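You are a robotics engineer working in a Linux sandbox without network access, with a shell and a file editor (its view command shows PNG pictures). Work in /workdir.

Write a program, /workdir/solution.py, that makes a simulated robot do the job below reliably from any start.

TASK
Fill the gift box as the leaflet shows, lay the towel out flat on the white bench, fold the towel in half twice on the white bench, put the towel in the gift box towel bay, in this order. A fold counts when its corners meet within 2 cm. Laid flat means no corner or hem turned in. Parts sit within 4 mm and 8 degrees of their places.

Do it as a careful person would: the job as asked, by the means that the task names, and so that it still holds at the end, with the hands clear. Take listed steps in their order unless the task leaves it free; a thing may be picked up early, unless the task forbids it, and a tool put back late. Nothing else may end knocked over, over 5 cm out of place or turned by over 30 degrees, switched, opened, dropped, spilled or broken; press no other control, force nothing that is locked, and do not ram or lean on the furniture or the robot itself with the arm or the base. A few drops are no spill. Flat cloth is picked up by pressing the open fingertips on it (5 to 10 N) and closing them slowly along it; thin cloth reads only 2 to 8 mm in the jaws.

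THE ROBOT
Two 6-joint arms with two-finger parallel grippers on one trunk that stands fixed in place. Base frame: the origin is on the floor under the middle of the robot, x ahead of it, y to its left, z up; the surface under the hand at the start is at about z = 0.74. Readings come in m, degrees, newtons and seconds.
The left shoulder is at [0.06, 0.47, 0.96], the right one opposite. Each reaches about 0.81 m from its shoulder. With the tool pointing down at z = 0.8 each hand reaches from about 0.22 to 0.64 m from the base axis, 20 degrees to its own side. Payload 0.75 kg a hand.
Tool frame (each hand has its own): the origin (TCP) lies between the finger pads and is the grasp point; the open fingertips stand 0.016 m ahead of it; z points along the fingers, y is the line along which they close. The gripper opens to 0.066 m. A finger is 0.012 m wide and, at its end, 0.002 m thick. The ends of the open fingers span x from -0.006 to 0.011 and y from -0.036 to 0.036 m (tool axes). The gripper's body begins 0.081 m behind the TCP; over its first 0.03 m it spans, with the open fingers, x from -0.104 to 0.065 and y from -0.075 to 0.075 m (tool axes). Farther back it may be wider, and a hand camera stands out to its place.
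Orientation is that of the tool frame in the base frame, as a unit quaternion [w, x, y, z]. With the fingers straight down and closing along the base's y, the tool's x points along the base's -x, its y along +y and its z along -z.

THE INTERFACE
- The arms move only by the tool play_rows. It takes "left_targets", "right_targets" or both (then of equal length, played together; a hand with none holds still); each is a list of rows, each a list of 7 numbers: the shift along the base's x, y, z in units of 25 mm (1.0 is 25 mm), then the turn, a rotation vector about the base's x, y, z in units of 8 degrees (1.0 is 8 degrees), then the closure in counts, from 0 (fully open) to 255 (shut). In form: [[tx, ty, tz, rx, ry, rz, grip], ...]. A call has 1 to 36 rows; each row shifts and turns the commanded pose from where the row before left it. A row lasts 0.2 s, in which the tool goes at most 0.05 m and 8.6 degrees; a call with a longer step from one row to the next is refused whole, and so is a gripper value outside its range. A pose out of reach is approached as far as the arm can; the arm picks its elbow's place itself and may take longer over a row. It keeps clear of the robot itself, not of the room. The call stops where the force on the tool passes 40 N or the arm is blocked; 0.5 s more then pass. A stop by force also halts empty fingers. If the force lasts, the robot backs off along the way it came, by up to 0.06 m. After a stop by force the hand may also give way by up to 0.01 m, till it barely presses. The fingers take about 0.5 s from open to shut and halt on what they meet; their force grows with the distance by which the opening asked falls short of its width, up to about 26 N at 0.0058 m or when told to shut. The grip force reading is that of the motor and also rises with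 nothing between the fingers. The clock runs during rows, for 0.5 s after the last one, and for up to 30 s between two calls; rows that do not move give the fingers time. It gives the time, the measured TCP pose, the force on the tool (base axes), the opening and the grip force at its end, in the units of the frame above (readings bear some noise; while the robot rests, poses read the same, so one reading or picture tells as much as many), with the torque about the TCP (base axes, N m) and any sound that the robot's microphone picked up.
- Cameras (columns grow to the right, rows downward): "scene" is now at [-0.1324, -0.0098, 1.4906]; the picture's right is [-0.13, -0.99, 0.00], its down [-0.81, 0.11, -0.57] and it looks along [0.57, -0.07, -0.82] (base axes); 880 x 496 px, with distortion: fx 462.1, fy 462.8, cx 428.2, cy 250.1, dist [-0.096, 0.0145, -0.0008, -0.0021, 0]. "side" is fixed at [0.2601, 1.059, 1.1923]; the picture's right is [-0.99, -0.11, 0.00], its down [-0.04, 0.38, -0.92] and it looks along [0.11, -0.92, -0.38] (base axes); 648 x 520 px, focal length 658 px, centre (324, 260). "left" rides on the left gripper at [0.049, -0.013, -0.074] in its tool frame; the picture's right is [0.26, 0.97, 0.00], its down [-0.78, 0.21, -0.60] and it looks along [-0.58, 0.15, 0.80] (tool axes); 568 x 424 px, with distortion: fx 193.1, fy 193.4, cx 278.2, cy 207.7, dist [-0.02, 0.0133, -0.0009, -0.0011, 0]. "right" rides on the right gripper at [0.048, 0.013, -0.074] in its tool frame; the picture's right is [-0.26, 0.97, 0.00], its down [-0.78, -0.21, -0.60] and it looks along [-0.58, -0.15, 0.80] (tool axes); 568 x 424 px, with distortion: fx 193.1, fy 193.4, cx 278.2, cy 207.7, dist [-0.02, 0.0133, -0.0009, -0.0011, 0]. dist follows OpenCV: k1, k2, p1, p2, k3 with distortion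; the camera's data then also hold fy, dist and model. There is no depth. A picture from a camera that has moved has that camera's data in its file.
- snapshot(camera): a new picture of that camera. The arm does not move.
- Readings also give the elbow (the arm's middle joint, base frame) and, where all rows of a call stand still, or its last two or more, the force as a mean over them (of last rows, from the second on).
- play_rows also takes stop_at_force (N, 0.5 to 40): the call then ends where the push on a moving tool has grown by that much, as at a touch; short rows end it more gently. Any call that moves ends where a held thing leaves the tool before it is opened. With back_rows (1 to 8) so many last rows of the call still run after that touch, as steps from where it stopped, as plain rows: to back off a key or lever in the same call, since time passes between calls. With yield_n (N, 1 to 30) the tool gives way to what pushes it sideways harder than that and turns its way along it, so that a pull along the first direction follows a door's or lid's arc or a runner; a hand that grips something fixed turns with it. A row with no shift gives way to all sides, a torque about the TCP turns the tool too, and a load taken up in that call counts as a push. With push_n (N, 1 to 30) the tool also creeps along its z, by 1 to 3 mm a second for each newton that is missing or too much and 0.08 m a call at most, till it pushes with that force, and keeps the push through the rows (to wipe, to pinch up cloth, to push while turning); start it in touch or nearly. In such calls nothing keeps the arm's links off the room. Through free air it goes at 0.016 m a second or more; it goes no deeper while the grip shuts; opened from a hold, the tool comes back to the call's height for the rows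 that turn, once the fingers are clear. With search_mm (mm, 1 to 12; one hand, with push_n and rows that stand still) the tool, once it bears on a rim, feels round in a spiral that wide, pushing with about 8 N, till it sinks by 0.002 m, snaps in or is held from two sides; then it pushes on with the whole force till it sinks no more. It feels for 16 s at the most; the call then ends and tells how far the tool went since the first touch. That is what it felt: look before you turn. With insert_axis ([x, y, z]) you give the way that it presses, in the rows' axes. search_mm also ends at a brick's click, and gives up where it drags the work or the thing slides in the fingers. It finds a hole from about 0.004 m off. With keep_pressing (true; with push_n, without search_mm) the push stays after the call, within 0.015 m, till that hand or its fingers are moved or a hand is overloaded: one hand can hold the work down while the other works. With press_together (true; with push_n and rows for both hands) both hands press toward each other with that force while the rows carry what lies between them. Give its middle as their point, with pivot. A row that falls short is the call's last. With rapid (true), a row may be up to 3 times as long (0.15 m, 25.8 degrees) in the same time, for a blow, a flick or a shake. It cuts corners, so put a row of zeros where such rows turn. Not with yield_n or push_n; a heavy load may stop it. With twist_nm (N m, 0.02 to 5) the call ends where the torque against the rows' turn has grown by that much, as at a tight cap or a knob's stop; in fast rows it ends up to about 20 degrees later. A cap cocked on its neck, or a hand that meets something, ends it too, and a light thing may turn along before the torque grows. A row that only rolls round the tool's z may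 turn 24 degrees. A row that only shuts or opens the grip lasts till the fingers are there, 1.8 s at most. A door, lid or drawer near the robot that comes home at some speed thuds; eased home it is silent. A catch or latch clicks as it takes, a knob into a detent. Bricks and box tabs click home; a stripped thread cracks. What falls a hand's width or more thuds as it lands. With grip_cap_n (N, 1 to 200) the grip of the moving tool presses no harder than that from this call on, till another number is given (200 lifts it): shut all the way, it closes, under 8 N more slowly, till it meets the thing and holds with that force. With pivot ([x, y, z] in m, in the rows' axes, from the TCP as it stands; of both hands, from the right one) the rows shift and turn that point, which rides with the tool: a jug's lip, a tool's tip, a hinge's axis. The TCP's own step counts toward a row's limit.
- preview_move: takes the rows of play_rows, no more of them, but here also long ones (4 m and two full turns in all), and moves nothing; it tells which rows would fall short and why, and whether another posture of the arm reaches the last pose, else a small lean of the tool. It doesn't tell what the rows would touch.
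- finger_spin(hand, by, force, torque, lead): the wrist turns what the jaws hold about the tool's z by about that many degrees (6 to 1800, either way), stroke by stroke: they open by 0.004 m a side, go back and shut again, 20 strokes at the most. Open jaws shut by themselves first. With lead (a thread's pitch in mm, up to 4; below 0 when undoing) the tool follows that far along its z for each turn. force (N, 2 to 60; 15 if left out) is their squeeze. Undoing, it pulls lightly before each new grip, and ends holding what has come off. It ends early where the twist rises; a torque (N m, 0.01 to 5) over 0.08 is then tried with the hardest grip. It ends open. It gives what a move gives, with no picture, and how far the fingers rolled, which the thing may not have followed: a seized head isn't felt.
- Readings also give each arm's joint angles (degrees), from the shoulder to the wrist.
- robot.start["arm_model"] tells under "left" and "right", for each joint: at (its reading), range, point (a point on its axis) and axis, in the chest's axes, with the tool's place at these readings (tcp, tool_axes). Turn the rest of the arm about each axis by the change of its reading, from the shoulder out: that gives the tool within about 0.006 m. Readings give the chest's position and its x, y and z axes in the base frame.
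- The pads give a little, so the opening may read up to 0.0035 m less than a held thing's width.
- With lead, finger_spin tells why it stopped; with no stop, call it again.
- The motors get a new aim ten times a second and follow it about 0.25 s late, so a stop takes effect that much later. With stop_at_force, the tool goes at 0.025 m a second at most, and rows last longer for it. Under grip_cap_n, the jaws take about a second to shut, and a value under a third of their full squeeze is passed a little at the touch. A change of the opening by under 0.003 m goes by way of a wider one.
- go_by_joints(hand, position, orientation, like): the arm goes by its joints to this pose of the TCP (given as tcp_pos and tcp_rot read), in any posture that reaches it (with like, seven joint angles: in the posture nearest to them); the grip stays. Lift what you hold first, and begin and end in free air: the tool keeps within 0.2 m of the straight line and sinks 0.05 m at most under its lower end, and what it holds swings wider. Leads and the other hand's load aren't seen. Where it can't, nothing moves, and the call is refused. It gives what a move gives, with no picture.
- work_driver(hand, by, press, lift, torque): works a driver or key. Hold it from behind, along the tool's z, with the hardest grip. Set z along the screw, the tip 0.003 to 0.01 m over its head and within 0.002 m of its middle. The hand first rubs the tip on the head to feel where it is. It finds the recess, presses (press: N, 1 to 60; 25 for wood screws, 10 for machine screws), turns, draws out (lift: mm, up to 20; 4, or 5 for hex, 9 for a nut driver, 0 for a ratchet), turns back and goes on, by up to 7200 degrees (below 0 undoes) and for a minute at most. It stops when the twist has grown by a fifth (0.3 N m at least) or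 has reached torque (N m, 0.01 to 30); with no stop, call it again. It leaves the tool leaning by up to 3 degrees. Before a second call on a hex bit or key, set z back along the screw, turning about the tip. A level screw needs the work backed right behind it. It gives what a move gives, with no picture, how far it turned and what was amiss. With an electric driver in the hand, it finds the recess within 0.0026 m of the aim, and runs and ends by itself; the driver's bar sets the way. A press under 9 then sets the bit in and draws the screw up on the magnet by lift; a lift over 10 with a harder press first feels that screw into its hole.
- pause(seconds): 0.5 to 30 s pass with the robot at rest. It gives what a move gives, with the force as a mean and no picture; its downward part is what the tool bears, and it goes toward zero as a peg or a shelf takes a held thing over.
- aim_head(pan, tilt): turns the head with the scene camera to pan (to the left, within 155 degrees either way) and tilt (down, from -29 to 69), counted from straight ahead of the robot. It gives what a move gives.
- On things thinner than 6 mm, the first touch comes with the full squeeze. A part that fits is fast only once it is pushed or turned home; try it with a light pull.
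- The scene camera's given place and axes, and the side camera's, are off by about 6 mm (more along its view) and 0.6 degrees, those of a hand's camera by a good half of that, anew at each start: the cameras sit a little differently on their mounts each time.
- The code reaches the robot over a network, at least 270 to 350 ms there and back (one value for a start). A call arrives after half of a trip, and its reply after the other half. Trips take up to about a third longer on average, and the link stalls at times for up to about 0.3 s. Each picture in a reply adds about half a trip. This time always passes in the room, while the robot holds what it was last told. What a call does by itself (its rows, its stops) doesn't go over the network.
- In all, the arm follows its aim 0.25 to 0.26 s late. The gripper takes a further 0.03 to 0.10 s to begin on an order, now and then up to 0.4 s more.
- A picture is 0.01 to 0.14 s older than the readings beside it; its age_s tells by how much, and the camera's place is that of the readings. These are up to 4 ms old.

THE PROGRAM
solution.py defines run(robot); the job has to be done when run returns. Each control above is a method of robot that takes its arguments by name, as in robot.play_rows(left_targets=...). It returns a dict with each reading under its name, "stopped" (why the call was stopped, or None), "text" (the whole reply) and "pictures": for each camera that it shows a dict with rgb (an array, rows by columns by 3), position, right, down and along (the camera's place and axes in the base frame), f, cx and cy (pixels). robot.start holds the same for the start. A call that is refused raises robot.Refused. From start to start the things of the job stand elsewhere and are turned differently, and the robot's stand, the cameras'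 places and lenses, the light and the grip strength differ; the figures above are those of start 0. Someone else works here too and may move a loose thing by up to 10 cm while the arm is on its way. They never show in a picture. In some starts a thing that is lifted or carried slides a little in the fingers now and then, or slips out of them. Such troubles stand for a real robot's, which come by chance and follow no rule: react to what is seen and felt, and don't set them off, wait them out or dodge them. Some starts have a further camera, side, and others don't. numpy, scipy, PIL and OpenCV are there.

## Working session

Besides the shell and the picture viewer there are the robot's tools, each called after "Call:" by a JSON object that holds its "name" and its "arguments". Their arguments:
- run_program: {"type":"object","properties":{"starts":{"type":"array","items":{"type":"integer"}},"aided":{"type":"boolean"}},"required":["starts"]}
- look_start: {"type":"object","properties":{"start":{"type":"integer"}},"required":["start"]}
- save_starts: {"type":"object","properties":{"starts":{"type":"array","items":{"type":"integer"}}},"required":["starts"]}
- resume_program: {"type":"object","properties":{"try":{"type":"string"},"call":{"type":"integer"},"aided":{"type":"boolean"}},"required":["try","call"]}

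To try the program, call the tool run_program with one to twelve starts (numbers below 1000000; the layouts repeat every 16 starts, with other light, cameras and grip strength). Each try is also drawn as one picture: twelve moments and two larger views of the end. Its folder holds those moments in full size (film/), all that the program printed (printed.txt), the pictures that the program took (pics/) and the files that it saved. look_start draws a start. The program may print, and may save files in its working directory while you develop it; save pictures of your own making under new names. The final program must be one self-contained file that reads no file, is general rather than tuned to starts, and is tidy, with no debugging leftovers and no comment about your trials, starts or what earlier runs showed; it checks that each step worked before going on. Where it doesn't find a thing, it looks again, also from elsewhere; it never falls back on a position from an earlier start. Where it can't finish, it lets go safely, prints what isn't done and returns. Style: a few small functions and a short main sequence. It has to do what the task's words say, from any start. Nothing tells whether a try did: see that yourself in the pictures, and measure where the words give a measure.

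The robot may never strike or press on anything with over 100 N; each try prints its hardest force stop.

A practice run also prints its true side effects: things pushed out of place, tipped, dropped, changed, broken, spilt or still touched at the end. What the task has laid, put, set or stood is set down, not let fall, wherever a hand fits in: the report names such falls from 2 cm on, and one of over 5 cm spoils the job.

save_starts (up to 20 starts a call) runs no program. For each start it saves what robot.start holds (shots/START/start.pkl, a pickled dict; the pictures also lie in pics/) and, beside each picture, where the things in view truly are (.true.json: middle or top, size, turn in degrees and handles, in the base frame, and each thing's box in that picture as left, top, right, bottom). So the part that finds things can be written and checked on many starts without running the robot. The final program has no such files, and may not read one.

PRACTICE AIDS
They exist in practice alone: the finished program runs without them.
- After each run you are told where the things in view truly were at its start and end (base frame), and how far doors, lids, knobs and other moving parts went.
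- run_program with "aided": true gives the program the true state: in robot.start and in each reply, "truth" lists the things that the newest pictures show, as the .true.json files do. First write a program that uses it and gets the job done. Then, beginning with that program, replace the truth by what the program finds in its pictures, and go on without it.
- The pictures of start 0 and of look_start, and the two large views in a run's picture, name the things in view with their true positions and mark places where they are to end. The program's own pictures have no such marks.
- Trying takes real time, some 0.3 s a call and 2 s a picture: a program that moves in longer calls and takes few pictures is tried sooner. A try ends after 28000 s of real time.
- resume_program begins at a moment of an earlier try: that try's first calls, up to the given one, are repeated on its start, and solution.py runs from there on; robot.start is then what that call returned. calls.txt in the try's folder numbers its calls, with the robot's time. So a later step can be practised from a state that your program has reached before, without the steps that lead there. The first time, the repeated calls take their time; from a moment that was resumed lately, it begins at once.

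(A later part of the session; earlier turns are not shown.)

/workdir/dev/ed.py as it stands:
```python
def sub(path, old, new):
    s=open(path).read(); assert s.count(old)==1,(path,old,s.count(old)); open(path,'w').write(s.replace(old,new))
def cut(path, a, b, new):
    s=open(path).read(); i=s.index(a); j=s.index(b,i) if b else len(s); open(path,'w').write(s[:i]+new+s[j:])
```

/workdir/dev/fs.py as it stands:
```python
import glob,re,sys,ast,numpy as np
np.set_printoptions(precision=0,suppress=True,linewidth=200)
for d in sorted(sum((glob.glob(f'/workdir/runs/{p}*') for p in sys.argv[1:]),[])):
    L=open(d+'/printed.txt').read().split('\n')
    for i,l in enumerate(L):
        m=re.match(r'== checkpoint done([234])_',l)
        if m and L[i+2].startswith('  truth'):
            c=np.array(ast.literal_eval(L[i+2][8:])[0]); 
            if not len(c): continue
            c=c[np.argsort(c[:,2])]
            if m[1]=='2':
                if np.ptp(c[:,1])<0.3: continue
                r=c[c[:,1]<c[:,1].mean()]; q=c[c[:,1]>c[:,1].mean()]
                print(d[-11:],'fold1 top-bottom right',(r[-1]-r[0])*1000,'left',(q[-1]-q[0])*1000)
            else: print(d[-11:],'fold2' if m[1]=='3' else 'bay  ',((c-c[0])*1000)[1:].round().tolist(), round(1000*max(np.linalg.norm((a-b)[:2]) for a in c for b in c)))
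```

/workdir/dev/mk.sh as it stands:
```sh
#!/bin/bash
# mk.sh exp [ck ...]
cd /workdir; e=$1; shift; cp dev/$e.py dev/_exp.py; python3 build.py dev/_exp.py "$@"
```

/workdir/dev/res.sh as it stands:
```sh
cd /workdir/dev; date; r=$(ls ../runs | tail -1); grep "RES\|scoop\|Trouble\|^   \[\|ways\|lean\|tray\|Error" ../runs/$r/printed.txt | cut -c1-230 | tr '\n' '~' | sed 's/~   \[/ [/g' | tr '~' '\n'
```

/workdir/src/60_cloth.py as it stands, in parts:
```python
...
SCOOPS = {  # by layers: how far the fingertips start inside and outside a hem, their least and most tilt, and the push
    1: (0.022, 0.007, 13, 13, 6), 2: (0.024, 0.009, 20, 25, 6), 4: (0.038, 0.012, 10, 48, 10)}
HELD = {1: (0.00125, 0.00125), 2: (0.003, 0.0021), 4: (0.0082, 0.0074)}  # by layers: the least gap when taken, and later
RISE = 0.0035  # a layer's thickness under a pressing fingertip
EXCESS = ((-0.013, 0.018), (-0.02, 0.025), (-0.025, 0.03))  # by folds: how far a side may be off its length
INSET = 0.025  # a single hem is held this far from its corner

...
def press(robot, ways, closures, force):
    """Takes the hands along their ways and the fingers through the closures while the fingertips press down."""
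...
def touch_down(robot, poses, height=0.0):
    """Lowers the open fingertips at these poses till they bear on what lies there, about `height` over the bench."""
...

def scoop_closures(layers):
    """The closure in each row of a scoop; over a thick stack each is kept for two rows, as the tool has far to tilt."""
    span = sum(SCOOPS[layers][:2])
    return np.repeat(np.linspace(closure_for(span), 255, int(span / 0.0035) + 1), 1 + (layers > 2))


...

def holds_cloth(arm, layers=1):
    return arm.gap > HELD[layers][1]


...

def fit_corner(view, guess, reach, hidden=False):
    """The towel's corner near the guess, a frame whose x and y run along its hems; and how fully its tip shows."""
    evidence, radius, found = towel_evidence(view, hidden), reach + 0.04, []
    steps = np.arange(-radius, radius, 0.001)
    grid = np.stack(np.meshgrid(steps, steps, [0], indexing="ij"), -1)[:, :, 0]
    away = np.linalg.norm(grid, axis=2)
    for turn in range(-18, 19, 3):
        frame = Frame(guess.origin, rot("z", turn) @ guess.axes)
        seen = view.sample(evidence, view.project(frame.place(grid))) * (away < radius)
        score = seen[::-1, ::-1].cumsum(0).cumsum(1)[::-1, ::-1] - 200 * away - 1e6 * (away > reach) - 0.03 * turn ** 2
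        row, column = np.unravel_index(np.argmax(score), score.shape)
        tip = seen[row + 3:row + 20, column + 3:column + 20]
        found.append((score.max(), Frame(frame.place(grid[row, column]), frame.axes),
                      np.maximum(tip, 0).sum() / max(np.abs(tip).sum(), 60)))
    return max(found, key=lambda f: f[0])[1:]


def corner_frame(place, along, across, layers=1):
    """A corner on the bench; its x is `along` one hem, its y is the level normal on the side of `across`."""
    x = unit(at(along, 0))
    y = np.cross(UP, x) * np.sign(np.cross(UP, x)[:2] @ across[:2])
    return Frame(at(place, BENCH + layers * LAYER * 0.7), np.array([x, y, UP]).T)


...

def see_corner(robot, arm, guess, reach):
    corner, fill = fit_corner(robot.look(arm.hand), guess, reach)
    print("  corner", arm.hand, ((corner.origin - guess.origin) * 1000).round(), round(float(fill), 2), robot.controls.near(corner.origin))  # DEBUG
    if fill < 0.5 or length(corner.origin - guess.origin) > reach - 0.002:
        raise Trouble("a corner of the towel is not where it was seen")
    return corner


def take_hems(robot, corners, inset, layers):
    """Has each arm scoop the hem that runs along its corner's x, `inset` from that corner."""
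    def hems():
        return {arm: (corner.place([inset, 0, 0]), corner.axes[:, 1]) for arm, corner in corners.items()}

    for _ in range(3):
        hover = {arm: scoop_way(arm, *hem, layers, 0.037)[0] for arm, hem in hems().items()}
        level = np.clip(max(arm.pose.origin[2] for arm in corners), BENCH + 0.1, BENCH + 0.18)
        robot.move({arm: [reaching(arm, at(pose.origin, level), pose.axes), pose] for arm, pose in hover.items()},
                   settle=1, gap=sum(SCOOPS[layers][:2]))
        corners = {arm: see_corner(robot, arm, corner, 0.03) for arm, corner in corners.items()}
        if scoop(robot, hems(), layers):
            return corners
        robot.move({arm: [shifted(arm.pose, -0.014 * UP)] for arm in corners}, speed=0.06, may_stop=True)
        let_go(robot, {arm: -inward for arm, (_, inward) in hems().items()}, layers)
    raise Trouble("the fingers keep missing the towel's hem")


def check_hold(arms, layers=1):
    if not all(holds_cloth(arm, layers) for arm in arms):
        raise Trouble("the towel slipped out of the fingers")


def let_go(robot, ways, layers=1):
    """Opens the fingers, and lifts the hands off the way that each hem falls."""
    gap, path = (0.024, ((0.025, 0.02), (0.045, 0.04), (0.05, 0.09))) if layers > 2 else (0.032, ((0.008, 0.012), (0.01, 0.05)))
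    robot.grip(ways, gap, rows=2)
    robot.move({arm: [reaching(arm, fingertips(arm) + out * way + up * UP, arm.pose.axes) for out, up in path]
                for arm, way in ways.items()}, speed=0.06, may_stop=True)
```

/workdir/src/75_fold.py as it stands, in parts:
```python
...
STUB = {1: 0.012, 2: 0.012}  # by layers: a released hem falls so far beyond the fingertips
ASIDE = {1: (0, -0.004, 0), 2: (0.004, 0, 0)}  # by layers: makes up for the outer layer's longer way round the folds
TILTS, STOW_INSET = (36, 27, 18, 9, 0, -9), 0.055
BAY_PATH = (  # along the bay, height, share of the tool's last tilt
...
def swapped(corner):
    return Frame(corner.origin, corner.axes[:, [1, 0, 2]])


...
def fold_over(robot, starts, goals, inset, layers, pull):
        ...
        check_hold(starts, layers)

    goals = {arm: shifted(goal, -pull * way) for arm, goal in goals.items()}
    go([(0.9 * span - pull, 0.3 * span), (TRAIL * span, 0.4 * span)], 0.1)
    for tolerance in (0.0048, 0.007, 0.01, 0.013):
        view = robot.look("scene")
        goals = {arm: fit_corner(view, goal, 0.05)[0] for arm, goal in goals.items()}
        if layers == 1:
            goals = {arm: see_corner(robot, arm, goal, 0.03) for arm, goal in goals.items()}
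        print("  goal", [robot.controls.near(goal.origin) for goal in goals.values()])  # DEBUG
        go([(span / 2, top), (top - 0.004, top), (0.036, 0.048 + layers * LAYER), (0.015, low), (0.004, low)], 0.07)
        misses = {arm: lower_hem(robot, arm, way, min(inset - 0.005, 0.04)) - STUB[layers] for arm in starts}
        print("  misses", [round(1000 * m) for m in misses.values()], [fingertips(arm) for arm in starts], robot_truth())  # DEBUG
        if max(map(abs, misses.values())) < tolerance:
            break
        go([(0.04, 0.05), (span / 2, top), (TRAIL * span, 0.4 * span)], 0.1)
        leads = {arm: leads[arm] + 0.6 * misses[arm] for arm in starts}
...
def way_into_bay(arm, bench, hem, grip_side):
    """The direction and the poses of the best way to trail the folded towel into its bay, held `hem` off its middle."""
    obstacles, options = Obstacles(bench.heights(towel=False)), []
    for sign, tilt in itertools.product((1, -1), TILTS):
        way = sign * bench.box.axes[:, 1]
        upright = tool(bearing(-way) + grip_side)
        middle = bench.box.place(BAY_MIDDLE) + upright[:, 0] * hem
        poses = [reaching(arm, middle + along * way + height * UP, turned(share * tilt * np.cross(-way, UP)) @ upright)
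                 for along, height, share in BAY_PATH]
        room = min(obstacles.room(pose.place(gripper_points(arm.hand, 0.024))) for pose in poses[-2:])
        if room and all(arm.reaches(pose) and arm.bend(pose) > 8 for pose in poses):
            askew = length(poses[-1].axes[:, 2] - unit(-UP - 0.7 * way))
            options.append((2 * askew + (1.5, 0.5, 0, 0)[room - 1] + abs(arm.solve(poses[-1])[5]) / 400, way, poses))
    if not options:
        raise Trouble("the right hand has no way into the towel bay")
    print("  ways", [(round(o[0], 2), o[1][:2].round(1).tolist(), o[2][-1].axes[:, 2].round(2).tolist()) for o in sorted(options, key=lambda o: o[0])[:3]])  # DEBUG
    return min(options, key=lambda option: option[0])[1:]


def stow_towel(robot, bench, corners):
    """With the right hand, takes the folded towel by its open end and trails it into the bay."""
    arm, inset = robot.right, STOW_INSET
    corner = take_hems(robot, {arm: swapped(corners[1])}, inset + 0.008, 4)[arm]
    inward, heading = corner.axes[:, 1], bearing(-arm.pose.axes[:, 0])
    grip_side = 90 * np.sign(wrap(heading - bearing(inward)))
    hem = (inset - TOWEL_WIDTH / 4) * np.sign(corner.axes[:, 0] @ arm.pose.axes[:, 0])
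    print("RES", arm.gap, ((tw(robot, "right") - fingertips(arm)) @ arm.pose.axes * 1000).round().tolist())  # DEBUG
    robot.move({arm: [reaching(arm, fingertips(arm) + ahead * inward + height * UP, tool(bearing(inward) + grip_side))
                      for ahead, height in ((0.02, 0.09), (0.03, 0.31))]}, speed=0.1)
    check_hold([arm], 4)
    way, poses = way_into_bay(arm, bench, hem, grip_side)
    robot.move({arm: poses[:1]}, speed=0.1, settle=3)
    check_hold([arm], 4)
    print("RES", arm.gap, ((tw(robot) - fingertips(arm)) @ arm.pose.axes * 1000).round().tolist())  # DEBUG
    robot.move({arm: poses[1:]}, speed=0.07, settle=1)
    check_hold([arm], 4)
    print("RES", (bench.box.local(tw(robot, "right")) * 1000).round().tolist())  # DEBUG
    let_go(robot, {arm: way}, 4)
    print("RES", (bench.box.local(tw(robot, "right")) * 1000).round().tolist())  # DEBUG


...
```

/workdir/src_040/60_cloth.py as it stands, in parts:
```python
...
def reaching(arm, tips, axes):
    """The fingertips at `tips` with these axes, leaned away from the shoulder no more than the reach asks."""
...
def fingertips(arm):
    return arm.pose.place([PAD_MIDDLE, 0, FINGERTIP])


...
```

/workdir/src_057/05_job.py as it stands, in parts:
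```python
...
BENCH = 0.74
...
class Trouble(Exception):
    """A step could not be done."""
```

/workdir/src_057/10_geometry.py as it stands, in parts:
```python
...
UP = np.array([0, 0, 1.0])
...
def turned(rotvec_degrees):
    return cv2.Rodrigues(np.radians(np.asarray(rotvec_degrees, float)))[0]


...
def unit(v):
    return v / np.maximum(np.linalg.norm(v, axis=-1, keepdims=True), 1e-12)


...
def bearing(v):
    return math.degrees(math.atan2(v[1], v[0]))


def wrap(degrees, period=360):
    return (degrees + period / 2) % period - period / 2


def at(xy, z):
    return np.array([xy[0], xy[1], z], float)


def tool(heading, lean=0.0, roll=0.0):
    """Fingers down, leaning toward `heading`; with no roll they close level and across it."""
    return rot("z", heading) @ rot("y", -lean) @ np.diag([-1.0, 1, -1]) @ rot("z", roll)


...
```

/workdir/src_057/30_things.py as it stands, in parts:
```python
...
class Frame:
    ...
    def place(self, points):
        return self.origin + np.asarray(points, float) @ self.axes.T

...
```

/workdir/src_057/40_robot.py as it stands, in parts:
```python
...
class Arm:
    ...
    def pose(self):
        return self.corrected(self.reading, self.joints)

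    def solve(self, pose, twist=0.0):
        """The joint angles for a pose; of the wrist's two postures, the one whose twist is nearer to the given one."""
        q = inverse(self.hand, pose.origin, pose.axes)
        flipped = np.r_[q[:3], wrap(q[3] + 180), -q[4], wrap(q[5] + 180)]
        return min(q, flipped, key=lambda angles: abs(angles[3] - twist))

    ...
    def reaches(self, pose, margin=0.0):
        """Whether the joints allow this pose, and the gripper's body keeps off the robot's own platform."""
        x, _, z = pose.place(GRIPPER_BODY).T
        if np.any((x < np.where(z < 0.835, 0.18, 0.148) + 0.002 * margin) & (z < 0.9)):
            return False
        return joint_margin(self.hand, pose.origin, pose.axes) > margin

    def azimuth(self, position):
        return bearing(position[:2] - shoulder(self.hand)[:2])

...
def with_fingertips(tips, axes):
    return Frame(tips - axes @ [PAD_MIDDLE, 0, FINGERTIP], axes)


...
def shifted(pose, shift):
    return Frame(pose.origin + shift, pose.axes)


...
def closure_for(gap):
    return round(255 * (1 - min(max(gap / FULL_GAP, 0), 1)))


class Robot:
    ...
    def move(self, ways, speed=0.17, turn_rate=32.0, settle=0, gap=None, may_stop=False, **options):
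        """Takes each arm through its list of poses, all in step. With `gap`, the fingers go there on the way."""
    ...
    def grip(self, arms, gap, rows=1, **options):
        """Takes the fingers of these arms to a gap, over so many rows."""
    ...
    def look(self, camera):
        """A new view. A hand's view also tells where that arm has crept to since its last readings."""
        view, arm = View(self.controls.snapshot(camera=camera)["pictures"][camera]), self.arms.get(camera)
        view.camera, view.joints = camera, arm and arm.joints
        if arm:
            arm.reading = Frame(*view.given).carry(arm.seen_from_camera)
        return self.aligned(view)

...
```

Call:
{"name": "resume_program", "arguments": {"try": "044_start18", "call": 375, "aided": true}}

```text
start 18: the program ran to its end; ended at 802 s after 46 calls; force stops 0; side effects: gift tray was pushed out of place; picture: runs/060_start18/film.png
truly, at the start (base frame, m): gift box middle [0.437, -0.391, 0.758], turned -99.0 degrees; shampoo bottle middle [0.46, 0.12, 0.781], turned 76.0 degrees; body wash bottle middle [0.548, 0.013, 0.781], turned -71.0 degrees; lotion bottle middle [0.399, 0.131, 0.781], turned -75.0 degrees; bath oil bottle middle [0.292, 0.023, 0.781], turned -162.0 degrees; bath salt jar middle [0.417, 0.033, 0.766], turned -16.0 degrees; hand cream jar middle [0.475, -0.163, 0.763], turned 28.0 degrees; candle tin middle [0.277, -0.073, 0.761], turned -12.0 degrees; towel middle [0.41, 0.329, 0.773], its own corners [[0.281, 0.344, 0.744], [0.42, 0.4, 0.749], [0.536, 0.285, 0.747], [0.436, 0.396, 0.749]], 22% lying open; white bench top [0.54, -0.03, 0.74], turned -90.0 degrees; gift box towel bay top [0.448, -0.322, 0.744], turned -99.0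 degrees; towel tray middle [0.49, 0.368, 0.751], turned -113.0 degrees
truly, at the end (base frame, m): gift box middle [0.437, -0.391, 0.758], turned -99.0 degrees; shampoo bottle middle [0.509, -0.535, 0.785], turned -12.0 degrees; body wash bottle middle [0.449, -0.524, 0.785], turned -89.0 degrees; lotion bottle middle [0.387, -0.516, 0.785], turned -63.0 degrees; bath oil bottle middle [0.326, -0.506, 0.785], turned 119.0 degrees; bath salt jar middle [0.512, -0.466, 0.77], turned -145.0 degrees; hand cream jar middle [0.427, -0.453, 0.767], turned 60.0 degrees; candle tin middle [0.343, -0.44, 0.765], turned -31.0 degrees; towel middle [0.409, 0.107, 0.756], its own corners [[0.448, 0.009, 0.753], [0.444, -0.005, 0.757], [0.442, -0.007, 0.764], [0.446, -0.001, 0.783]], 25% lying open; white bench top [0.54, -0.03, 0.74], turned -90.0 degrees; gift box towel bay top [0.448, -0.322, 0.744], turned -99.0 degrees; leaflet middle [0.75, -0.161, 0.873], turned -86.0 degrees
```

```bash
cd /workdir && bash dev/res.sh
```

```text
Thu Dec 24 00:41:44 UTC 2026
   [376 scene]
RES 16.1 [[0, 3], [1, -2], [1, -8], [-1, 8]] z [ 3.  9. 15. 29.]
  lean 3 0 [52. 58. 46.  8. 61. 51.] [47. 52. 73. 65. 30. -2.] [378 right]
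  lean 9 0 [54. 58. 54.  1. 49. 60.] [ 50.  54.  78.  84.  17. -18.]
  scoop [('right', 0.0129)] [384 right]
RES hang 0.0087 [[-31, -20, 14], [-35, -15, -6], [-41, -3, -22], [-33, 5, -19]] [386 right]
RES held 19.2 [[-5, 8], [0, -3], [7, -7], [-1, 3]] z [ 4. 21. 40. 44.] [389 right]
RES laid 34.5 [[4, 20], [-1, -4], [-3, -14], [-1, -1]] z [17. 25. 32. 49.]
  lean 0 0 [51. 51. 62. 12. 56. 45.] [ 45.  48.  82.  72.  33. -12.] [391 right]
  lean 0 0 [51. 57. 56.  9. 52. 59.] [ 48.  53.  80.  82.  22. -13.] [call 395 stopped: stopped in row 12 (right hand): the held thing left the tool; the commanded pose is now th ]
  scoop [('right', 0.0333)]
  lean 0 0 [51. 53. 56.  9. 56. 60.] [48. 48. 82. 74. 23. -4.] [401 right]
  lean 0 0 [53. 53. 64.  6. 47. 71.] [ 51.  50.  88. -75. -14. 152.] [call 404 stopped: stopped in row 10 (right hand): the held thing left the tool; the commanded pose is now th ]
  scoop [('right', 0.0361)]
  lean 0 0 [53. 49. 64.  6. 51. 71.] [ 51.  44.  89.  90.  14. -12.] [410 right]
  lean 0 0 [53. 51. 69.  6. 45. 70.] [ 50.  48.  91. -68. -15. 144.]
  scoop [('right', 0.009)] [416 right]
RES hang 0.0087 [[-30, -15, -9], [-39, -8, -21], [-43, 0, -27], [-41, 11, -25]] [418 right]
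RES held 11.4 [[-7, 0], [0, -4], [4, -3], [2, 6]] z [22. 33. 42. 50.] [421 right]
RES laid 17.1 [[3, 10], [-1, -4], [-3, -6], [1, 0]] z [13. 17. 24. 43.]
```

```bash
cd /workdir; for r in 052 053 054 055 056 057; do echo $r; grep -h "scoop\|RES" runs/${r}_*/printed.txt | cut -c1-150; done; python3 dev/fs.py 040 041 043 044 | cut -c1-200 | tail -30
```

```text
052
RES before (16.1, 26.5)
  scoop [('right', 0.0084)]
RES 0.0084 [[-37.0, -23.0, -10.0], [-43.0, -14.0, -17.0], [-48.0, -8.0, -29.0], [-45.0, 11.0, -31.0]]
RES 0.007 [[-61.0, -7.0, 162.0], [-36.0, -25.0, -8.0], [-43.0, -16.0, -21.0], [-37.0, 9.0, -23.0]]
RES [[-149.0, -37.0, 13.0], [-110.0, 105.0, 18.0], [-117.0, 107.0, 34.0], [-113.0, 80.0, 48.0]]
RES [[-149.0, -35.0, 13.0], [-107.0, 115.0, 7.0], [-112.0, 122.0, 13.0], [-113.0, 114.0, 23.0]]
RES False (161.6, 161.6) [[-149.0, -35.0, 13.0], [-107.0, 115.0, 7.0], [-112.0, 122.0, 13.0], [-113.0, 114.0, 23.0]]
053
RES z [ 0.194  0.301 -0.934]
RES 0.0039 [[47.0, -23.0, -12.0], [47.0, -27.0, -6.0], [46.0, -34.0, 0.0], [39.0, -29.0, 5.0]]
RES 0.0039 [[53.0, -56.0, -193.0], [53.0, -60.0, -186.0], [-30.0, -55.0, -171.0], [31.0, -21.0, -30.0]]
RES pairs {'10': [0.0, -3.0, 6.0], '20': [-88.0, 9.0, 8.0], '21': [-88.0, 12.0, 2.0], '30': [-12.0, 19.0, 14.0], '31': [-12.0, 22.0, 8.0], '32': [76.0
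RES z [ 0.199  0.354 -0.914]
RES 0.0104 [[76.0, -47.0, -11.0], [76.0, -50.0, -3.0], [-11.0, -36.0, -5.0], [66.0, -25.0, 5.0]]
RES 0.0042 [[81.0, -70.0, -189.0], [81.0, -73.0, -182.0], [-34.0, -55.0, -173.0], [50.0, -12.0, -98.0]]
RES pairs {'10': [0.0, -3.0, 7.0], '30': [-43.0, 38.0, 12.0], '31': [-43.0, 41.0, 5.0]}
054
RES before (16.1, 26.5)
  scoop [('right', 0.0087)]
RES 0.0087 [0.376 0.167 0.754] [[83.0, -136.0, -11.0], [83.0, -139.0, -5.0], [80.0, -145.0, 1.0], [86.0, -129.0, 16.0]]
RES 0.0084 [[-26.0, -36.0, -164.0], [-27.0, -57.0, -145.0], [-25.0, -69.0, -136.0], [12.0, -70.0, -129.0]]
RES 0.0084 [[-85.0, -23.0, 6.0], [-81.0, -11.0, 8.0], [-61.0, -36.0, 7.0], [-44.0, -103.0, 16.0]]
RES False (97.2, 97.2) [[-87.0, -22.0, 7.0], [-84.0, -10.0, 10.0], [-62.0, -34.0, 7.0], [-55.0, -103.0, 12.0]]
055
  scoop [('right', 0.0095)]
RES low  (0.038, 0.012, 10, 48, 10) 0.0035 0.009 [[-42.0, -18.0, -11.0], [-47.0, -7.0, -22.0], [-47.0, -1.0, -32.0], [-41.0, 14.0, -25.0]]
RES hang 0.009 [[-43.0, -22.0, -6.0], [-50.0, -6.0, -17.0], [-51.0, -0.0, -26.0], [-46.0, 12.0, -17.0]]
RES laid 18.0 [[0.0, 1.0], [0.0, 0.0], [-3.0, 5.0], [1.0, 18.0]] [0.743 0.749 0.755 0.768]
056
  scoop [('right', 0.0095)]
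RES low  (0.038, 0.012, 10, 48, 10) 0.0035 0.0092 [[-42.0, -23.0, -17.0], [-48.0, -7.0, -25.0], [-49.0, 1.0, -34.0], [-43.0, 14.0, -30.0]]
RES hang 0.0092 [[-45.0, -21.0, -14.0], [-51.0, -6.0, -19.0], [-53.0, 1.0, -28.0], [-47.0, 11.0, -21.0]]
RES laid 20.8 [[8.0, 6.0], [0.0, 0.0], [-9.0, -6.0], [-11.0, 2.0]] [0.749 0.752 0.755 0.777]
  scoop [('right', 0.0095)]
RES low  (0.038, 0.012, 10, 48, 10) 0.0035 0.009 [[-40.0, -9.0, -17.0], [-37.0, -17.0, -20.0], [-37.0, -16.0, -33.0], [-32.0, 5.0, -41.0]]
RES hang 0.009 [[-45.0, -18.0, -3.0], [-32.0, -25.0, -12.0], [-37.0, -15.0, -30.0], [-35.0, 6.0, -35.0]]
RES laid 27.2 [[13.0, 17.0], [0.0, 0.0], [-3.0, -5.0], [7.0, 6.0]] [0.745 0.743 0.754 0.772]
057
RES 16.1 [[0, 3], [1, -2], [1, -8], [-1, 8]] z [ 3.  9. 15. 29.]
  scoop [('right', 0.0084)]
RES hang 0.0081 [[-38, -12, 1], [-39, -6, -8], [-41, -2, -20], [-33, 8, -25]]
RES held 110.6 [[20, 79], [-7, -26], [-4, -29], [-9, -24]] z [18. 15. 28. 39.]
RES laid 131.9 [[26, 92], [-4, -22], [-9, -36], [-13, -34]] z [18.  3.  8. 19.]
/040_start1 fold1 top-bottom right [ 3. -5.  7.] left [-1.  1. 12.]
/040_start1 fold2 [[4.0, -3.0, 5.0], [-4.0, -13.0, 14.0], [-8.0, 1.0, 27.0]] 15
/040_start2 fold1 top-bottom right [-1. -7. 12.] left [ 4. -1.  7.]
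/040_start2 fold2 [[-1.0, -6.0, 7.0], [-4.0, -11.0, 13.0], [-8.0, 6.0, 18.0]] 17
/040_start9 fold1 top-bottom right [ 2.  2. 14.] left [ 3.  2. 11.]
/040_start9 fold2 [[3.0, 1.0, 6.0], [4.0, 5.0, 12.0], [-71.0, 191.0, 18.0]] 204
/040_start9 fold1 top-bottom right [-3. -7.  8.] left [ 3. -2.  7.]
/040_start9 fold2 [[-3.0, -7.0, 6.0], [-5.0, -5.0, 13.0], [-8.0, 8.0, 23.0]] 16
044_start16 fold1 top-bottom right [-3. -4. 21.] left [ 3. -3.  5.]
044_start17 fold1 top-bottom right [-3.  1. 21.] left [ 0. -3.  5.]
044_start17 fold2 [[1.0, 0.0, 6.0], [2.0, -9.0, 12.0], [5.0, 4.0, 17.0]] 13
044_start17 bay   [[154.0, -38.0, 1.0], [159.0, -30.0, 7.0], [145.0, -26.0, 10.0]] 162
044_start17 fold1 top-bottom right [ 3. -4. 14.] left [ 2.  1. 11.]
044_start18 fold1 top-bottom right [-2. -4. 13.] left [ 1. -5. 13.]
044_start18 fold2 [[1.0, -4.0, 6.0], [1.0, -11.0, 12.0], [-1.0, 5.0, 26.0]] 16
044_start18 bay   [[4.0, 8.0, 5.0], [-174.0, 66.0, 15.0], [-13.0, 10.0, 20.0]] 187
044_start18 fold1 top-bottom right [-2. -7.  8.] left [-1. -5.  9.]
044_start25 fold1 top-bottom right [ 4. -8. 15.] left [ 1. -7.  9.]
044_start25 fold2 [[6.0, -8.0, 5.0], [9.0, -7.0, 11.0], [9.0, 4.0, 22.0]] 12
044_start25 bay   [[14.0, 1.0, 1.0], [14.0, 4.0, 6.0], [7.0, 24.0, 19.0]] 25
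```

```bash
cd /workdir && PYTHONPATH=dev python3 - <<'E'
from ed import *
p='src/60_cloth.py'
sub(p,'(0.038, 0.012, 10, 48, 10)}','(0.038, 0.012, 10, 48, 9)}')
cut(p,'def scoop_closures(','def holds_cloth','''def scoop_gaps(layers):
    span = sum(SCOOPS[layers][:2])
    return np.linspace(span, 0, int(span / 0.0035) + 1)


def scoop_way(arm, hem, inward, layers, height=0.0):
    """The tool's poses while the fingers shut from astride a hem: the inner tip stays, the outer keeps on the bench."""
    (inside, _, least, most, _), gaps = SCOOPS[layers], scoop_gaps(layers)
    tilts = np.clip(np.degrees(np.arcsin(layers * RISE / np.maximum(gaps, layers * RISE))), least, most)
    heading = arm.azimuth(hem) + wrap(bearing(inward) + 90 - arm.azimuth(hem), 180)
    for margin, more, lean in itertools.product((8 if layers > 2 else 1.5, 1.5), (0, 6, -6, 12), range(0, 37, 3)):
        way = []
        for gap, tilt in zip(gaps, tilts):
            rise = max(gap * math.sin(math.radians(tilt + more)), 0.0018 * layers + 0.001)
            axes = turned((tilt + more) * np.cross(inward, UP)) @ tool(heading, max(lean - (tilt - tilts[0]) / 2, 0))
            way.append(with_fingertips(at(hem + inward * (inside - gap / 2), BENCH + height + rise / 2), axes))
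        if arm.reaches(way[0], margin) and arm.reaches(way[-1], 1.5):
            print("  lean", lean, more, arm.solve(way[0]).round(), arm.solve(way[-1]).round()) if layers > 2 else 0  # DEBUG
            return way
    raise Trouble(f"the towel lies out of the {arm.hand} arm's reach")


def scoop(robot, hems, layers):
    """Takes hems, given as (point, inward): one fingertip pins the cloth, the other slides under its edge."""
    ways, gaps, first = {arm: scoop_way(arm, *hem, layers) for arm, hem in hems.items()}, scoop_gaps(layers), 0
    touch_down(robot, {arm: way[0] for arm, way in ways.items()})
    for _ in range(4):
        if press(robot, {arm: way[first:] for arm, way in ways.items()},
                 [*map(closure_for, gaps[first:]), 255, 255], SCOOPS[layers][-1]):
            break
        first = np.argmin(np.abs(gaps - min(arm.gap for arm in ways)))
        press(robot, {arm: [arm.pose] for arm in ways}, [closure_for(gaps[first])] * 4, 6)
    robot.move({arm: [shifted(arm.pose, 0.022 * UP)] for arm in hems}, speed=0.06, may_stop=True)
    print("  scoop", [(arm.hand, arm.gap) for arm in hems])  # DEBUG
    return all(arm.closure == 255 and arm.gap > HELD[layers][0] for arm in hems)


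''')
sub(p,'def fit_corner(view, guess, reach, hidden=False):','def fit_corner(view, guess, reach, hidden=False, swivel=18):')
sub(p,'for turn in range(-18, 19, 3):','for turn in range(-swivel, swivel + 1, 3):')
sub(p,'''def see_corner(robot, arm, guess, reach):
    corner, fill = fit_corner(robot.look(arm.hand), guess, reach)
''','''def see_corner(robot, arm, guess, layers=1):
    """Finds a corner anew with this hand's camera. A thick stack's outline tells little of its direction."""
    reach = 0.03
    corner, fill = fit_corner(robot.look(arm.hand), guess, reach, swivel=18 if layers < 4 else 0)
''')
cut(p,'def take_hems(','def check_hold','''def take_hems(robot, corners, inset, layers):
    """Has each arm scoop the hem that runs along its corner's x, `inset` from that corner."""
    def hems():
        return {arm: (corner.place([inset, 0, 0]), corner.axes[:, 1]) for arm, corner in corners.items()}

    for _ in range(3):
        hover = {arm: scoop_way(arm, *hem, layers, 0.031 + layers * 0.003 + 0.003)[0] for arm, hem in hems().items()}
        level = np.clip(max(arm.pose.origin[2] for arm in corners), BENCH + 0.1, BENCH + 0.18)
        robot.move({arm: [reaching(arm, at(pose.origin, level), pose.axes), pose] for arm, pose in hover.items()},
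                   settle=1, gap=sum(SCOOPS[layers][:2]))
        corners = {arm: see_corner(robot, arm, corner, layers) for arm, corner in corners.items()}
        if scoop(robot, hems(), layers):
            return corners
        robot.move({arm: [shifted(arm.pose, -0.014 * UP)] for arm in corners}, speed=0.06, may_stop=True)
        let_go(robot, {arm: -inward for arm, (_, inward) in hems().items()}, layers)
    raise Trouble("the fingers keep missing the towel's hem")


'''.replace('0.031 + layers * 0.003 + 0.003','0.034 + 0.003 * layers'))
cut(p,'def let_go(',None,'''def let_go(robot, ways, gap=0.032, path=((0.008, 0.012), (0.01, 0.05))):
    """Opens the fingers, and takes the hands out and up along a path, off the way that each hem falls."""
    robot.grip(ways, gap, rows=2)
    robot.move({arm: [reaching(arm, fingertips(arm) + out * way + up * UP, arm.pose.axes) for out, up in path]
                for arm, way in ways.items()}, speed=0.06, may_stop=True)


''')
sub(p,'''for arm, (_, inward) in hems().items()}, layers)
    raise''','''for arm, (_, inward) in hems().items()}, 0.026, FROM_UNDER)
    raise''')
sub(p,'''INSET = 0.025''','''FROM_UNDER = ((0.025, 0.02), (0.045, 0.04), (0.05, 0.09))  # out and up: draws a tilted finger from under a hem
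INSET = 0.025''')
p='src/75_fold.py'
sub(p,'let_go(robot, {arm: way}, 4)','let_go(robot, {arm: way}, 0.024, FROM_UNDER)')
sub(p,'see_corner(robot, arm, goal, 0.03)','see_corner(robot, arm, goal)')
sub(p,'(0, -0.004, 0)','(0, -0.006, 0)')
sub(p,'''    corner = take_hems(robot, {arm: swapped(corners[1])}, inset + 0.008, 4)[arm]
''','''    far_left, far_right, near_right, _ = (corner.origin for corner in corners)
    corner = corner_frame(far_right, near_right - far_right, far_left - far_right, 4)
    corner = take_hems(robot, {arm: corner}, inset + 0.008, 4)[arm]
''')
sub(p,'(36, 27, 18, 9, 0, -9), 0.055','(36, 27, 18, 9, 0, -9), 0.05')
sub(p,'unit(-UP - 0.7 * way)','unit(-UP - 0.55 * way)')
E
grep -n "see_corner" src/*.py | cut -c1-140; dev/mk.sh e_all
```

```text
src/60_cloth.py:163:def see_corner(robot, arm, guess, layers=1):
src/60_cloth.py:183:        corners = {arm: see_corner(robot, arm, corner, layers) for arm, corner in corners.items()}
src/75_fold.py:44:            goals = {arm: see_corner(robot, arm, goal) for arm, goal in goals.items()}
```

Call:
{"name": "run_program", "arguments": {"starts": [16,20,23,19,21,22], "aided": true}}

```text
start 16: the program ran to its end; ended at 839 s after 430 calls; force stops 0; side effects: gift tray was pushed out of place; gift towel is still touched; picture: runs/061_start16/film.png
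truly, at the start (base frame, m): gift box middle [0.45, -0.369, 0.758], turned -173.0 degrees; shampoo bottle middle [0.556, 0.012, 0.781], turned -158.0 degrees; body wash bottle middle [0.474, -0.049, 0.781], turned 112.0 degrees; lotion bottle middle [0.564, -0.171, 0.781], turned 162.0 degrees; bath oil bottle middle [0.348, 0.114, 0.781], turned 98.0 degrees; bath salt jar middle [0.326, -0.02, 0.766], turned -52.0 degrees; hand cream jar middle [0.459, -0.162, 0.763], turned -168.0 degrees; candle tin middle [0.445, 0.122, 0.761], turned -161.0 degrees; towel middle [0.457, 0.279, 0.773], its own corners [[0.359, 0.289, 0.747], [0.447, 0.339, 0.747], [0.6, 0.235, 0.757], [0.488, 0.351, 0.798]], 23% lying open; white bench top [0.59, -0.08, 0.74], turned -90.0 degrees; gift box towel bay top [0.519, -0.36, 0.744], turned -173.0 degrees; towel tray middle [0.476, 0.334, 0.751], turned -75.0 degrees
truly, at the end (base frame, m): gift box middle [0.452, -0.368, 0.758], turned -173.0 degrees; shampoo bottle middle [0.337, -0.478, 0.785], turned -150.0 degrees; body wash bottle middle [0.328, -0.415, 0.785], turned 69.0 degrees; lotion bottle middle [0.32, -0.353, 0.785], turned -158.0 degrees; bath oil bottle middle [0.31, -0.293, 0.785], turned 94.0 degrees; bath salt jar middle [0.401, -0.461, 0.77], turned -115.0 degrees; hand cream jar middle [0.391, -0.377, 0.767], turned 169.0 degrees; candle tin middle [0.38, -0.292, 0.765], turned 173.0 degrees; towel middle [0.413, -0.004, 1.27], its own corners [[0.411, 0.047, 1.388], [0.438, 0.039, 1.27], [0.468, -0.042, 1.045], [0.425, 0.012, 1.119]], 10% lying open; white bench top [0.59, -0.08, 0.74], turned -90.0 degrees; gift box towel bay top [0.522, -0.359, 0.744], turned -173.0 degrees; leaflet middle [0.797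, -0.179, 0.873], turned -98.0 degrees

start 20: the program ran to its end; ended at 990 s after 521 calls; force stops 0; side effects: gift tray was pushed out of place; gift towel is still touched; picture: runs/061_start20/film.png
truly, at the start (base frame, m): gift box middle [0.553, -0.259, 0.758], turned -20.0 degrees; shampoo bottle middle [0.459, 0.028, 0.781], turned 99.0 degrees; body wash bottle middle [0.449, -0.036, 0.781], turned 112.0 degrees; lotion bottle middle [0.584, 0.088, 0.781], turned 153.0 degrees; bath oil bottle middle [0.399, 0.147, 0.781], turned 121.0 degrees; bath salt jar middle [0.608, -0.005, 0.766], turned -63.0 degrees; hand cream jar middle [0.529, 0.016, 0.763], turned -85.0 degrees; candle tin middle [0.337, 0.011, 0.761], turned 165.0 degrees; towel middle [0.506, 0.329, 0.772], its own corners [[0.407, 0.342, 0.747], [0.498, 0.388, 0.747], [0.643, 0.267, 0.757], [0.53, 0.383, 0.771]], 24% lying open; white bench top [0.64, -0.03, 0.74], turned -90.0 degrees; gift box towel bay top [0.488, -0.235, 0.744], turned -20.0 degrees; towel tray middle [0.495, 0.35, 0.751], turned -102.0 degrees
truly, at the end (base frame, m): gift box middle [0.554, -0.259, 0.758], turned -20.0 degrees; shampoo bottle middle [0.709, -0.216, 0.785], turned 59.0 degrees; body wash bottle middle [0.688, -0.274, 0.785], turned 81.0 degrees; lotion bottle middle [0.665, -0.334, 0.785], turned 103.0 degrees; bath oil bottle middle [0.643, -0.392, 0.785], turned 70.0 degrees; bath salt jar middle [0.641, -0.2, 0.77], turned -73.0 degrees; hand cream jar middle [0.612, -0.281, 0.767], turned -136.0 degrees; candle tin middle [0.582, -0.361, 0.765], turned 114.0 degrees; towel middle [0.398, 0.144, 0.752], its own corners [[0.461, 0.041, 0.765], [0.454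, 0.049, 0.778], [0.454, 0.048, 0.743], [0.453, 0.041, 0.752]], 25% lying open; white bench top [0.64, -0.03, 0.74], turned -90.0 degrees; gift box towel bay top [0.488, -0.235, 0.744], turned -20.0 degrees; grey lead middle [0.435, -0.855, 0.743]; grey plug middle [0.573, -0.809, 0.746], turned -90.0 degrees

start 23: the program ran to its end; ended at 901 s after 468 calls; force stops 0; side effects: gift tray was pushed out of place; gift towel is still touched; picture: runs/061_start23/film.png
truly, at the start (base frame, m): gift box middle [0.417, -0.258, 0.758], turned -89.0 degrees; shampoo bottle middle [0.693, 0.227, 0.781], turned -11.0 degrees; body wash bottle middle [0.585, -0.052, 0.781], turned 15.0 degrees; lotion bottle middle [0.589, 0.198, 0.781], turned -67.0 degrees; bath oil bottle middle [0.472, 0.002, 0.781], turned -172.0 degrees; bath salt jar middle [0.345, 0.062, 0.766], turned 147.0 degrees; hand cream jar middle [0.321, -0.041, 0.763], turned -58.0 degrees; candle tin middle [0.572, 0.044, 0.761], turned 19.0 degrees; towel middle [0.454, 0.43, 0.771], its own corners [[0.357, 0.443, 0.747], [0.449, 0.488, 0.747], [0.589, 0.379, 0.769], [0.469, 0.495, 0.765]], 24% lying open; white bench top [0.59, 0.07, 0.74], turned -90.0 degrees; gift box towel bay top [0.416, -0.188, 0.744], turned -89.0 degrees; towel tray middle [0.453, 0.45, 0.751], turned -75.0 degrees
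truly, at the end (base frame, m): gift box middle [0.414, -0.26, 0.758], turned -89.0 degrees; shampoo bottle middle [0.511, -0.389, 0.785], turned -109.0 degrees; body wash bottle middle [0.449, -0.39, 0.785], turned 6.0 degrees; lotion bottle middle [0.385, -0.392, 0.785], turned -145.0 degrees; bath oil bottle middle [0.325, -0.392, 0.785], turned 159.0 degrees; bath salt jar middle [0.501, -0.321, 0.77], turned 139.0 degrees; hand cream jar middle [0.416, -0.323, 0.767], turned -36.0 degrees; candle tin middle [0.331, -0.325, 0.765], turned 60.0 degrees; towel middle [0.469, 0.182, 0.751], its own corners [[0.361, 0.338, 0.748], [0.496, 0.415, 0.752], [0.337, 0.065, 0.743], [0.477, -0.062, 0.741]], 53% lying open; white bench top [0.59, 0.07, 0.74], turned -90.0 degrees; gift box towel bay top [0.413, -0.19, 0.744], turned -89.0 degrees; towel tray middle [0.771, 0.469, 0.751], turned -91.0 degrees; leaflet middle [0.804, -0.198, 0.873], turned -87.0 degrees

start 19: the program ran to its end; ended at 944 s after 546 calls; force stops 0; side effects: gift tray was pushed out of place; gift towel is still touched; picture: runs/061_start19/film.png
truly, at the start (base frame, m): gift box middle [0.526, -0.361, 0.758], turned -174.0 degrees; shampoo bottle middle [0.416, 0.224, 0.781], turned -71.0 degrees; body wash bottle middle [0.585, 0.011, 0.781], turned -83.0 degrees; lotion bottle middle [0.522, -0.015, 0.781], turned -150.0 degrees; bath oil bottle middle [0.322, -0.064, 0.781], turned 6.0 degrees; bath salt jar middle [0.324, -0.164, 0.766], turned 79.0 degrees; hand cream jar middle [0.659, 0.201, 0.763], turned 84.0 degrees; candle tin middle [0.41, 0.145, 0.761], turned -14.0 degrees; towel middle [0.456, 0.381, 0.772], its own corners [[0.357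, 0.392, 0.747], [0.449, 0.438, 0.747], [0.592, 0.332, 0.743], [0.472, 0.443, 0.764]], 24% lying open; white bench top [0.59, 0.02, 0.74], turned -90.0 degrees; gift box towel bay top [0.595, -0.354, 0.744], turned -174.0 degrees
truly, at the end (base frame, m): gift box middle [0.523, -0.361, 0.758], turned -174.0 degrees; shampoo bottle middle [0.403, -0.468, 0.785], turned -166.0 degrees; body wash bottle middle [0.398, -0.406, 0.785], turned -97.0 degrees; lotion bottle middle [0.391, -0.344, 0.785], turned 174.0 degrees; bath oil bottle middle [0.385, -0.282, 0.785], turned -29.0 degrees; bath salt jar middle [0.468, -0.451, 0.77], turned 34.0 degrees; hand cream jar middle [0.461, -0.369, 0.767], turned -1.0 degrees; candle tin middle [0.452, -0.284, 0.765], turned -58.0 degrees; towel middle [0.407, 0.039, 1.223], its own corners [[0.466, 0.036, 0.983], [0.36, 0.09, 1.07], [0.388, 0.041, 1.42], [0.411, 0.116, 1.244]], 11% lying open; white bench top [0.59, 0.02, 0.74], turned -90.0 degrees; gift box towel bay top [0.592, -0.354, 0.744], turned -174.0 degrees; leaflet middle [0.819, -0.18, 0.873], turned -90.0 degrees

start 21: the program ran to its end; ended at 953 s after 507 calls; force stops 0; side effects: gift tray was pushed out of place; gift towel is still touched; picture: runs/061_start21/film.png
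truly, at the start (base frame, m): gift box middle [0.491, -0.3, 0.758], turned 21.0 degrees; shampoo bottle middle [0.418, 0.005, 0.781], turned 144.0 degrees; body wash bottle middle [0.616, 0.056, 0.781], turned 147.0 degrees; lotion bottle middle [0.551, -0.005, 0.781], turned 95.0 degrees; bath oil bottle middle [0.272, 0.232, 0.781], turned -179.0 degrees; bath salt jar middle [0.324, 0.124, 0.766], turned -22.0 degrees; hand cream jar middle [0.348, 0.018, 0.763], turned -163.0 degrees; candle tin middle [0.447, 0.201, 0.761], turned -114.0 degrees; towel middle [0.455, 0.381, 0.77], its own corners [[0.334, 0.455, 0.746], [0.449, 0.441, 0.748], [0.587, 0.32, 0.747], [0.494, 0.451, 0.747]], 25% lying open; white bench top [0.59, 0.02, 0.74], turned -90.0 degrees; gift box towel bay top [0.425, -0.325, 0.744], turned 21.0 degrees; towel tray middle [0.507, 0.41, 0.751], turned -83.0 degrees
truly, at the end (base frame, m): gift box middle [0.49, -0.3, 0.758], turned 21.0 degrees; shampoo bottle middle [0.579, -0.165, 0.785], turned 127.0 degrees; body wash bottle middle [0.601, -0.223, 0.785], turned 141.0 degrees; lotion bottle middle [0.623, -0.281, 0.785], turned 80.0 degrees; bath oil bottle middle [0.646, -0.339, 0.785], turned 107.0 degrees; bath salt jar middle [0.518, -0.198, 0.77], turned -61.0 degrees; hand cream jar middle [0.55, -0.278, 0.767], turned 159.0 degrees; candle tin middle [0.579, -0.356, 0.765], turned 179.0 degrees; towel middle [0.402, -0.238, 0.984], its own corners [[0.441, -0.228, 1.097], [0.449, -0.243, 1.081], [0.433, -0.214, 1.094], [0.441, -0.221, 1.101]], 8% lying open; white bench top [0.59, 0.02, 0.74], turned -90.0 degrees; gift box towel bay top [0.425, -0.325, 0.744], turned 21.0 degrees

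start 22: the program ran to its end; ended at 941 s after 485 calls; force stops 0; side effects: gift tray was pushed out of place; gift towel is still touched; picture: runs/061_start22/film.png
truly, at the start (base frame, m): gift box middle [0.504, -0.318, 0.758], turned 106.0 degrees; shampoo bottle middle [0.327, 0.215, 0.781], turned -94.0 degrees; body wash bottle middle [0.587, 0.164, 0.781], turned -130.0 degrees; lotion bottle middle [0.305, 0.132, 0.781], turned 115.0 degrees; bath oil bottle middle [0.594, -0.044, 0.781], turned -25.0 degrees; bath salt jar middle [0.458, -0.049, 0.766], turned 4.0 degrees; hand cream jar middle [0.386, 0.008, 0.763], turned 24.0 degrees; candle tin middle [0.443, 0.239, 0.761], turned 111.0 degrees; towel middle [0.457, 0.479, 0.772], its own corners [[0.359, 0.49, 0.747], [0.449, 0.538, 0.747], [0.586, 0.416, 0.747], [0.474, 0.535, 0.769]], 23% lying open; white bench top [0.59, 0.12, 0.74], turned -90.0 degrees; gift box towel bay top [0.522, -0.386, 0.744], turned 106.0 degrees
truly, at the end (base frame, m): gift box middle [0.501, -0.321, 0.758], turned 106.0 degrees; shampoo bottle middle [0.375, -0.222, 0.785], turned -137.0 degrees; body wash bottle middle [0.434, -0.206, 0.785], turned 176.0 degrees; lotion bottle middle [0.495, -0.188, 0.785], turned 81.0 degrees; bath oil bottle middle [0.554, -0.169, 0.785], turned -29.0 degrees; bath salt jar middle [0.402, -0.285, 0.77], turned 11.0 degrees; hand cream jar middle [0.484, -0.262, 0.767], turned 50.0 degrees; candle tin middle [0.566, -0.238, 0.765], turned 114.0 degrees; towel middle [0.423, 0.059, 1.236], its own corners [[0.44, 0.104, 0.999], [0.461, 0.044, 1.096], [0.395, 0.038, 1.426], [0.423, 0.044, 1.248]], 13% lying open; white bench top [0.59,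 0.12, 0.74], turned -90.0 degrees; gift box towel bay top [0.52, -0.388, 0.744], turned 106.0 degrees; leaflet middle [0.796, -0.06, 0.873], turned -92.0 degrees
```

```bash
cd /workdir; cat dev/sm.sh; for s in 16 19 20 21 22 23; do echo "=== $s"; grep "STEP\|^[a-z ]*: \|scoop\|^end\|Error\|checkpoint p7\|checkpoint cal\|checkpoint done\|misses\|stopped" runs/061_start$s/printed.txt | cut -c1-95 | sed 's/== checkpoint //; s/\[array.*//' | tr '\n' '|' | sed 's/  */ /g' ; echo; done
```

```text
#!/bin/bash
# sm.sh prefix : short summary
for d in /workdir/runs/$1*; do echo "== $(basename $d)"; grep -h "^[a-zA-Z].*: \|^STEP\|checkpoint \(cal\|p7\|done\)\|^pairs\|stopped\|^FINAL\|^end\|Error\|FAR" $d/printed.txt | grep -v "^  " | sed 's/== checkpoint //' | cut -c1-${2:-150} | head -${3:-40}; done
=== 16
cal call 21 t=45.6 real=77|p7 call 254 t=403.2 real=570|done0_256 call 256 t=406.5 real=575|STEP spread_towel|spread towel: a corner of the towel is not where it was seen|done0_356 call 356 t=648.9 real=1510|STEP spread_towel|spread towel: the towel's upper corner is not to be seen|done0_410 call 410 t=786.6 real=2092|STEP spread_towel| stopped = count > 1 and self.play(plans, **options)| stopped = self.call("play_rows", **{arm.hand + "_targets": table for arm, table in batch.it| if _tm.time() - s.t0 > CAP: raise TimeoutError('cap')|TimeoutError: cap|end t=839.1 real=2350|
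=== 19
cal call 21 t=45.3 real=78|p7 call 397 t=581.0 real=856|done0_399 call 399 t=584.4 real=862|STEP spread_towel|spread towel: it found no way there; nothing moved|done0_450 call 450 t=718.8 real=1422|STEP spread_towel| scoop [('left', 0.0026)]|done1_508 call 508 t=862.3 real=2018|STEP spread_towel|t, taker, holder.pose.origin, misses) for misses in range(5)):| if not any(take_lowest_tip(robot, taker, holder.pose.origin, misses) for misses in range(5)| if _tm.time() - s.t0 > CAP: raise TimeoutError('cap')|TimeoutError: cap|end t=943.8 real=2350|
=== 20
cal call 21 t=47.9 real=80|p7 call 359 t=579.0 real=838|done0_361 call 361 t=583.5 real=845|STEP spread_towel| [call 389 stopped: stopped in row 8 (left hand): the held thing left the tool; the commanded|spread towel: the towel's lowest corner hangs out of the right arm's reach|done0_398 call 398 t=686.0 real=1083|STEP spread_towel| scoop [('right', 0.0018)]|done1_479 call 479 t=878.5 real=1879|STEP fold_lengthwise| scoop [('left', 0.0024), ('right', 0.0024)]| misses [-4, 8] | misses [-2, 5] |done2_506 call 506 t=940.1 real=2130|STEP fold_across| scoop [('left', 0.0042)]| misses [9] | misses [6] | stopped = count > 1 and self.play(plans, **options)| stopped = self.call("play_rows", **{arm.hand + "_targets": table for arm, table in batch.it| if _tm.time() - s.t0 > CAP: raise TimeoutError('cap')|TimeoutError: cap|end t=989.5 real=2351|
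=== 21
cal call 21 t=46.5 real=78|p7 call 340 t=542.4 real=780|done0_342 call 342 t=546.9 real=787|STEP spread_towel|spread towel: an arm did not get where it was sent|done0_394 call 394 t=700.2 real=1365|STEP spread_towel| scoop [('left', 0.0028)]|done1_463 call 463 t=849.9 real=1961|STEP fold_lengthwise| scoop [('left', 0.0028), ('right', 0.0028)]| misses [1, 4] |done2_483 call 483 t=889.1 real=2103|STEP fold_across| scoop [('left', 0.0052)]| misses [2] |done3_498 call 498 t=925.7 real=2244|STEP stow_towel| scoop [('right', 0.0096)]| if _tm.time() - s.t0 > CAP: raise TimeoutError('cap')|TimeoutError: cap|end t=952.9 real=2354|
=== 22
cal call 21 t=47.8 real=80|pack part: the candle tin is not where it was seen|p7 call 304 t=507.9 real=749|done0_306 call 306 t=512.5 real=756|STEP spread_towel|spread towel: the towel slipped out of the fingers|done0_343 call 343 t=623.4 real=1114|STEP spread_towel|spread towel: the towel's upper corner is not to be seen|done0_449 call 449 t=862.7 real=2003|STEP spread_towel|t, taker, holder.pose.origin, misses) for misses in range(5)):| if not any(take_lowest_tip(robot, taker, holder.pose.origin, misses) for misses in range(5)| if _tm.time() - s.t0 > CAP: raise TimeoutError('cap')|TimeoutError: cap|end t=941.3 real=2356|
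=== 23
cal call 21 t=47.4 real=81|p7 call 306 t=507.7 real=731|done0_308 call 308 t=514.3 real=740|STEP spread_towel| scoop [('left', 0.0028)]|done1_425 call 425 t=801.2 real=1858|STEP spread_towel| stopped = count > 1 and self.play(plans, **options)| stopped = self.call("play_rows", **{arm.hand + "_targets": table for arm, table in batch.it| if _tm.time() - s.t0 > CAP: raise TimeoutError('cap')|TimeoutError: cap|end t=901.1 real=2352|
```

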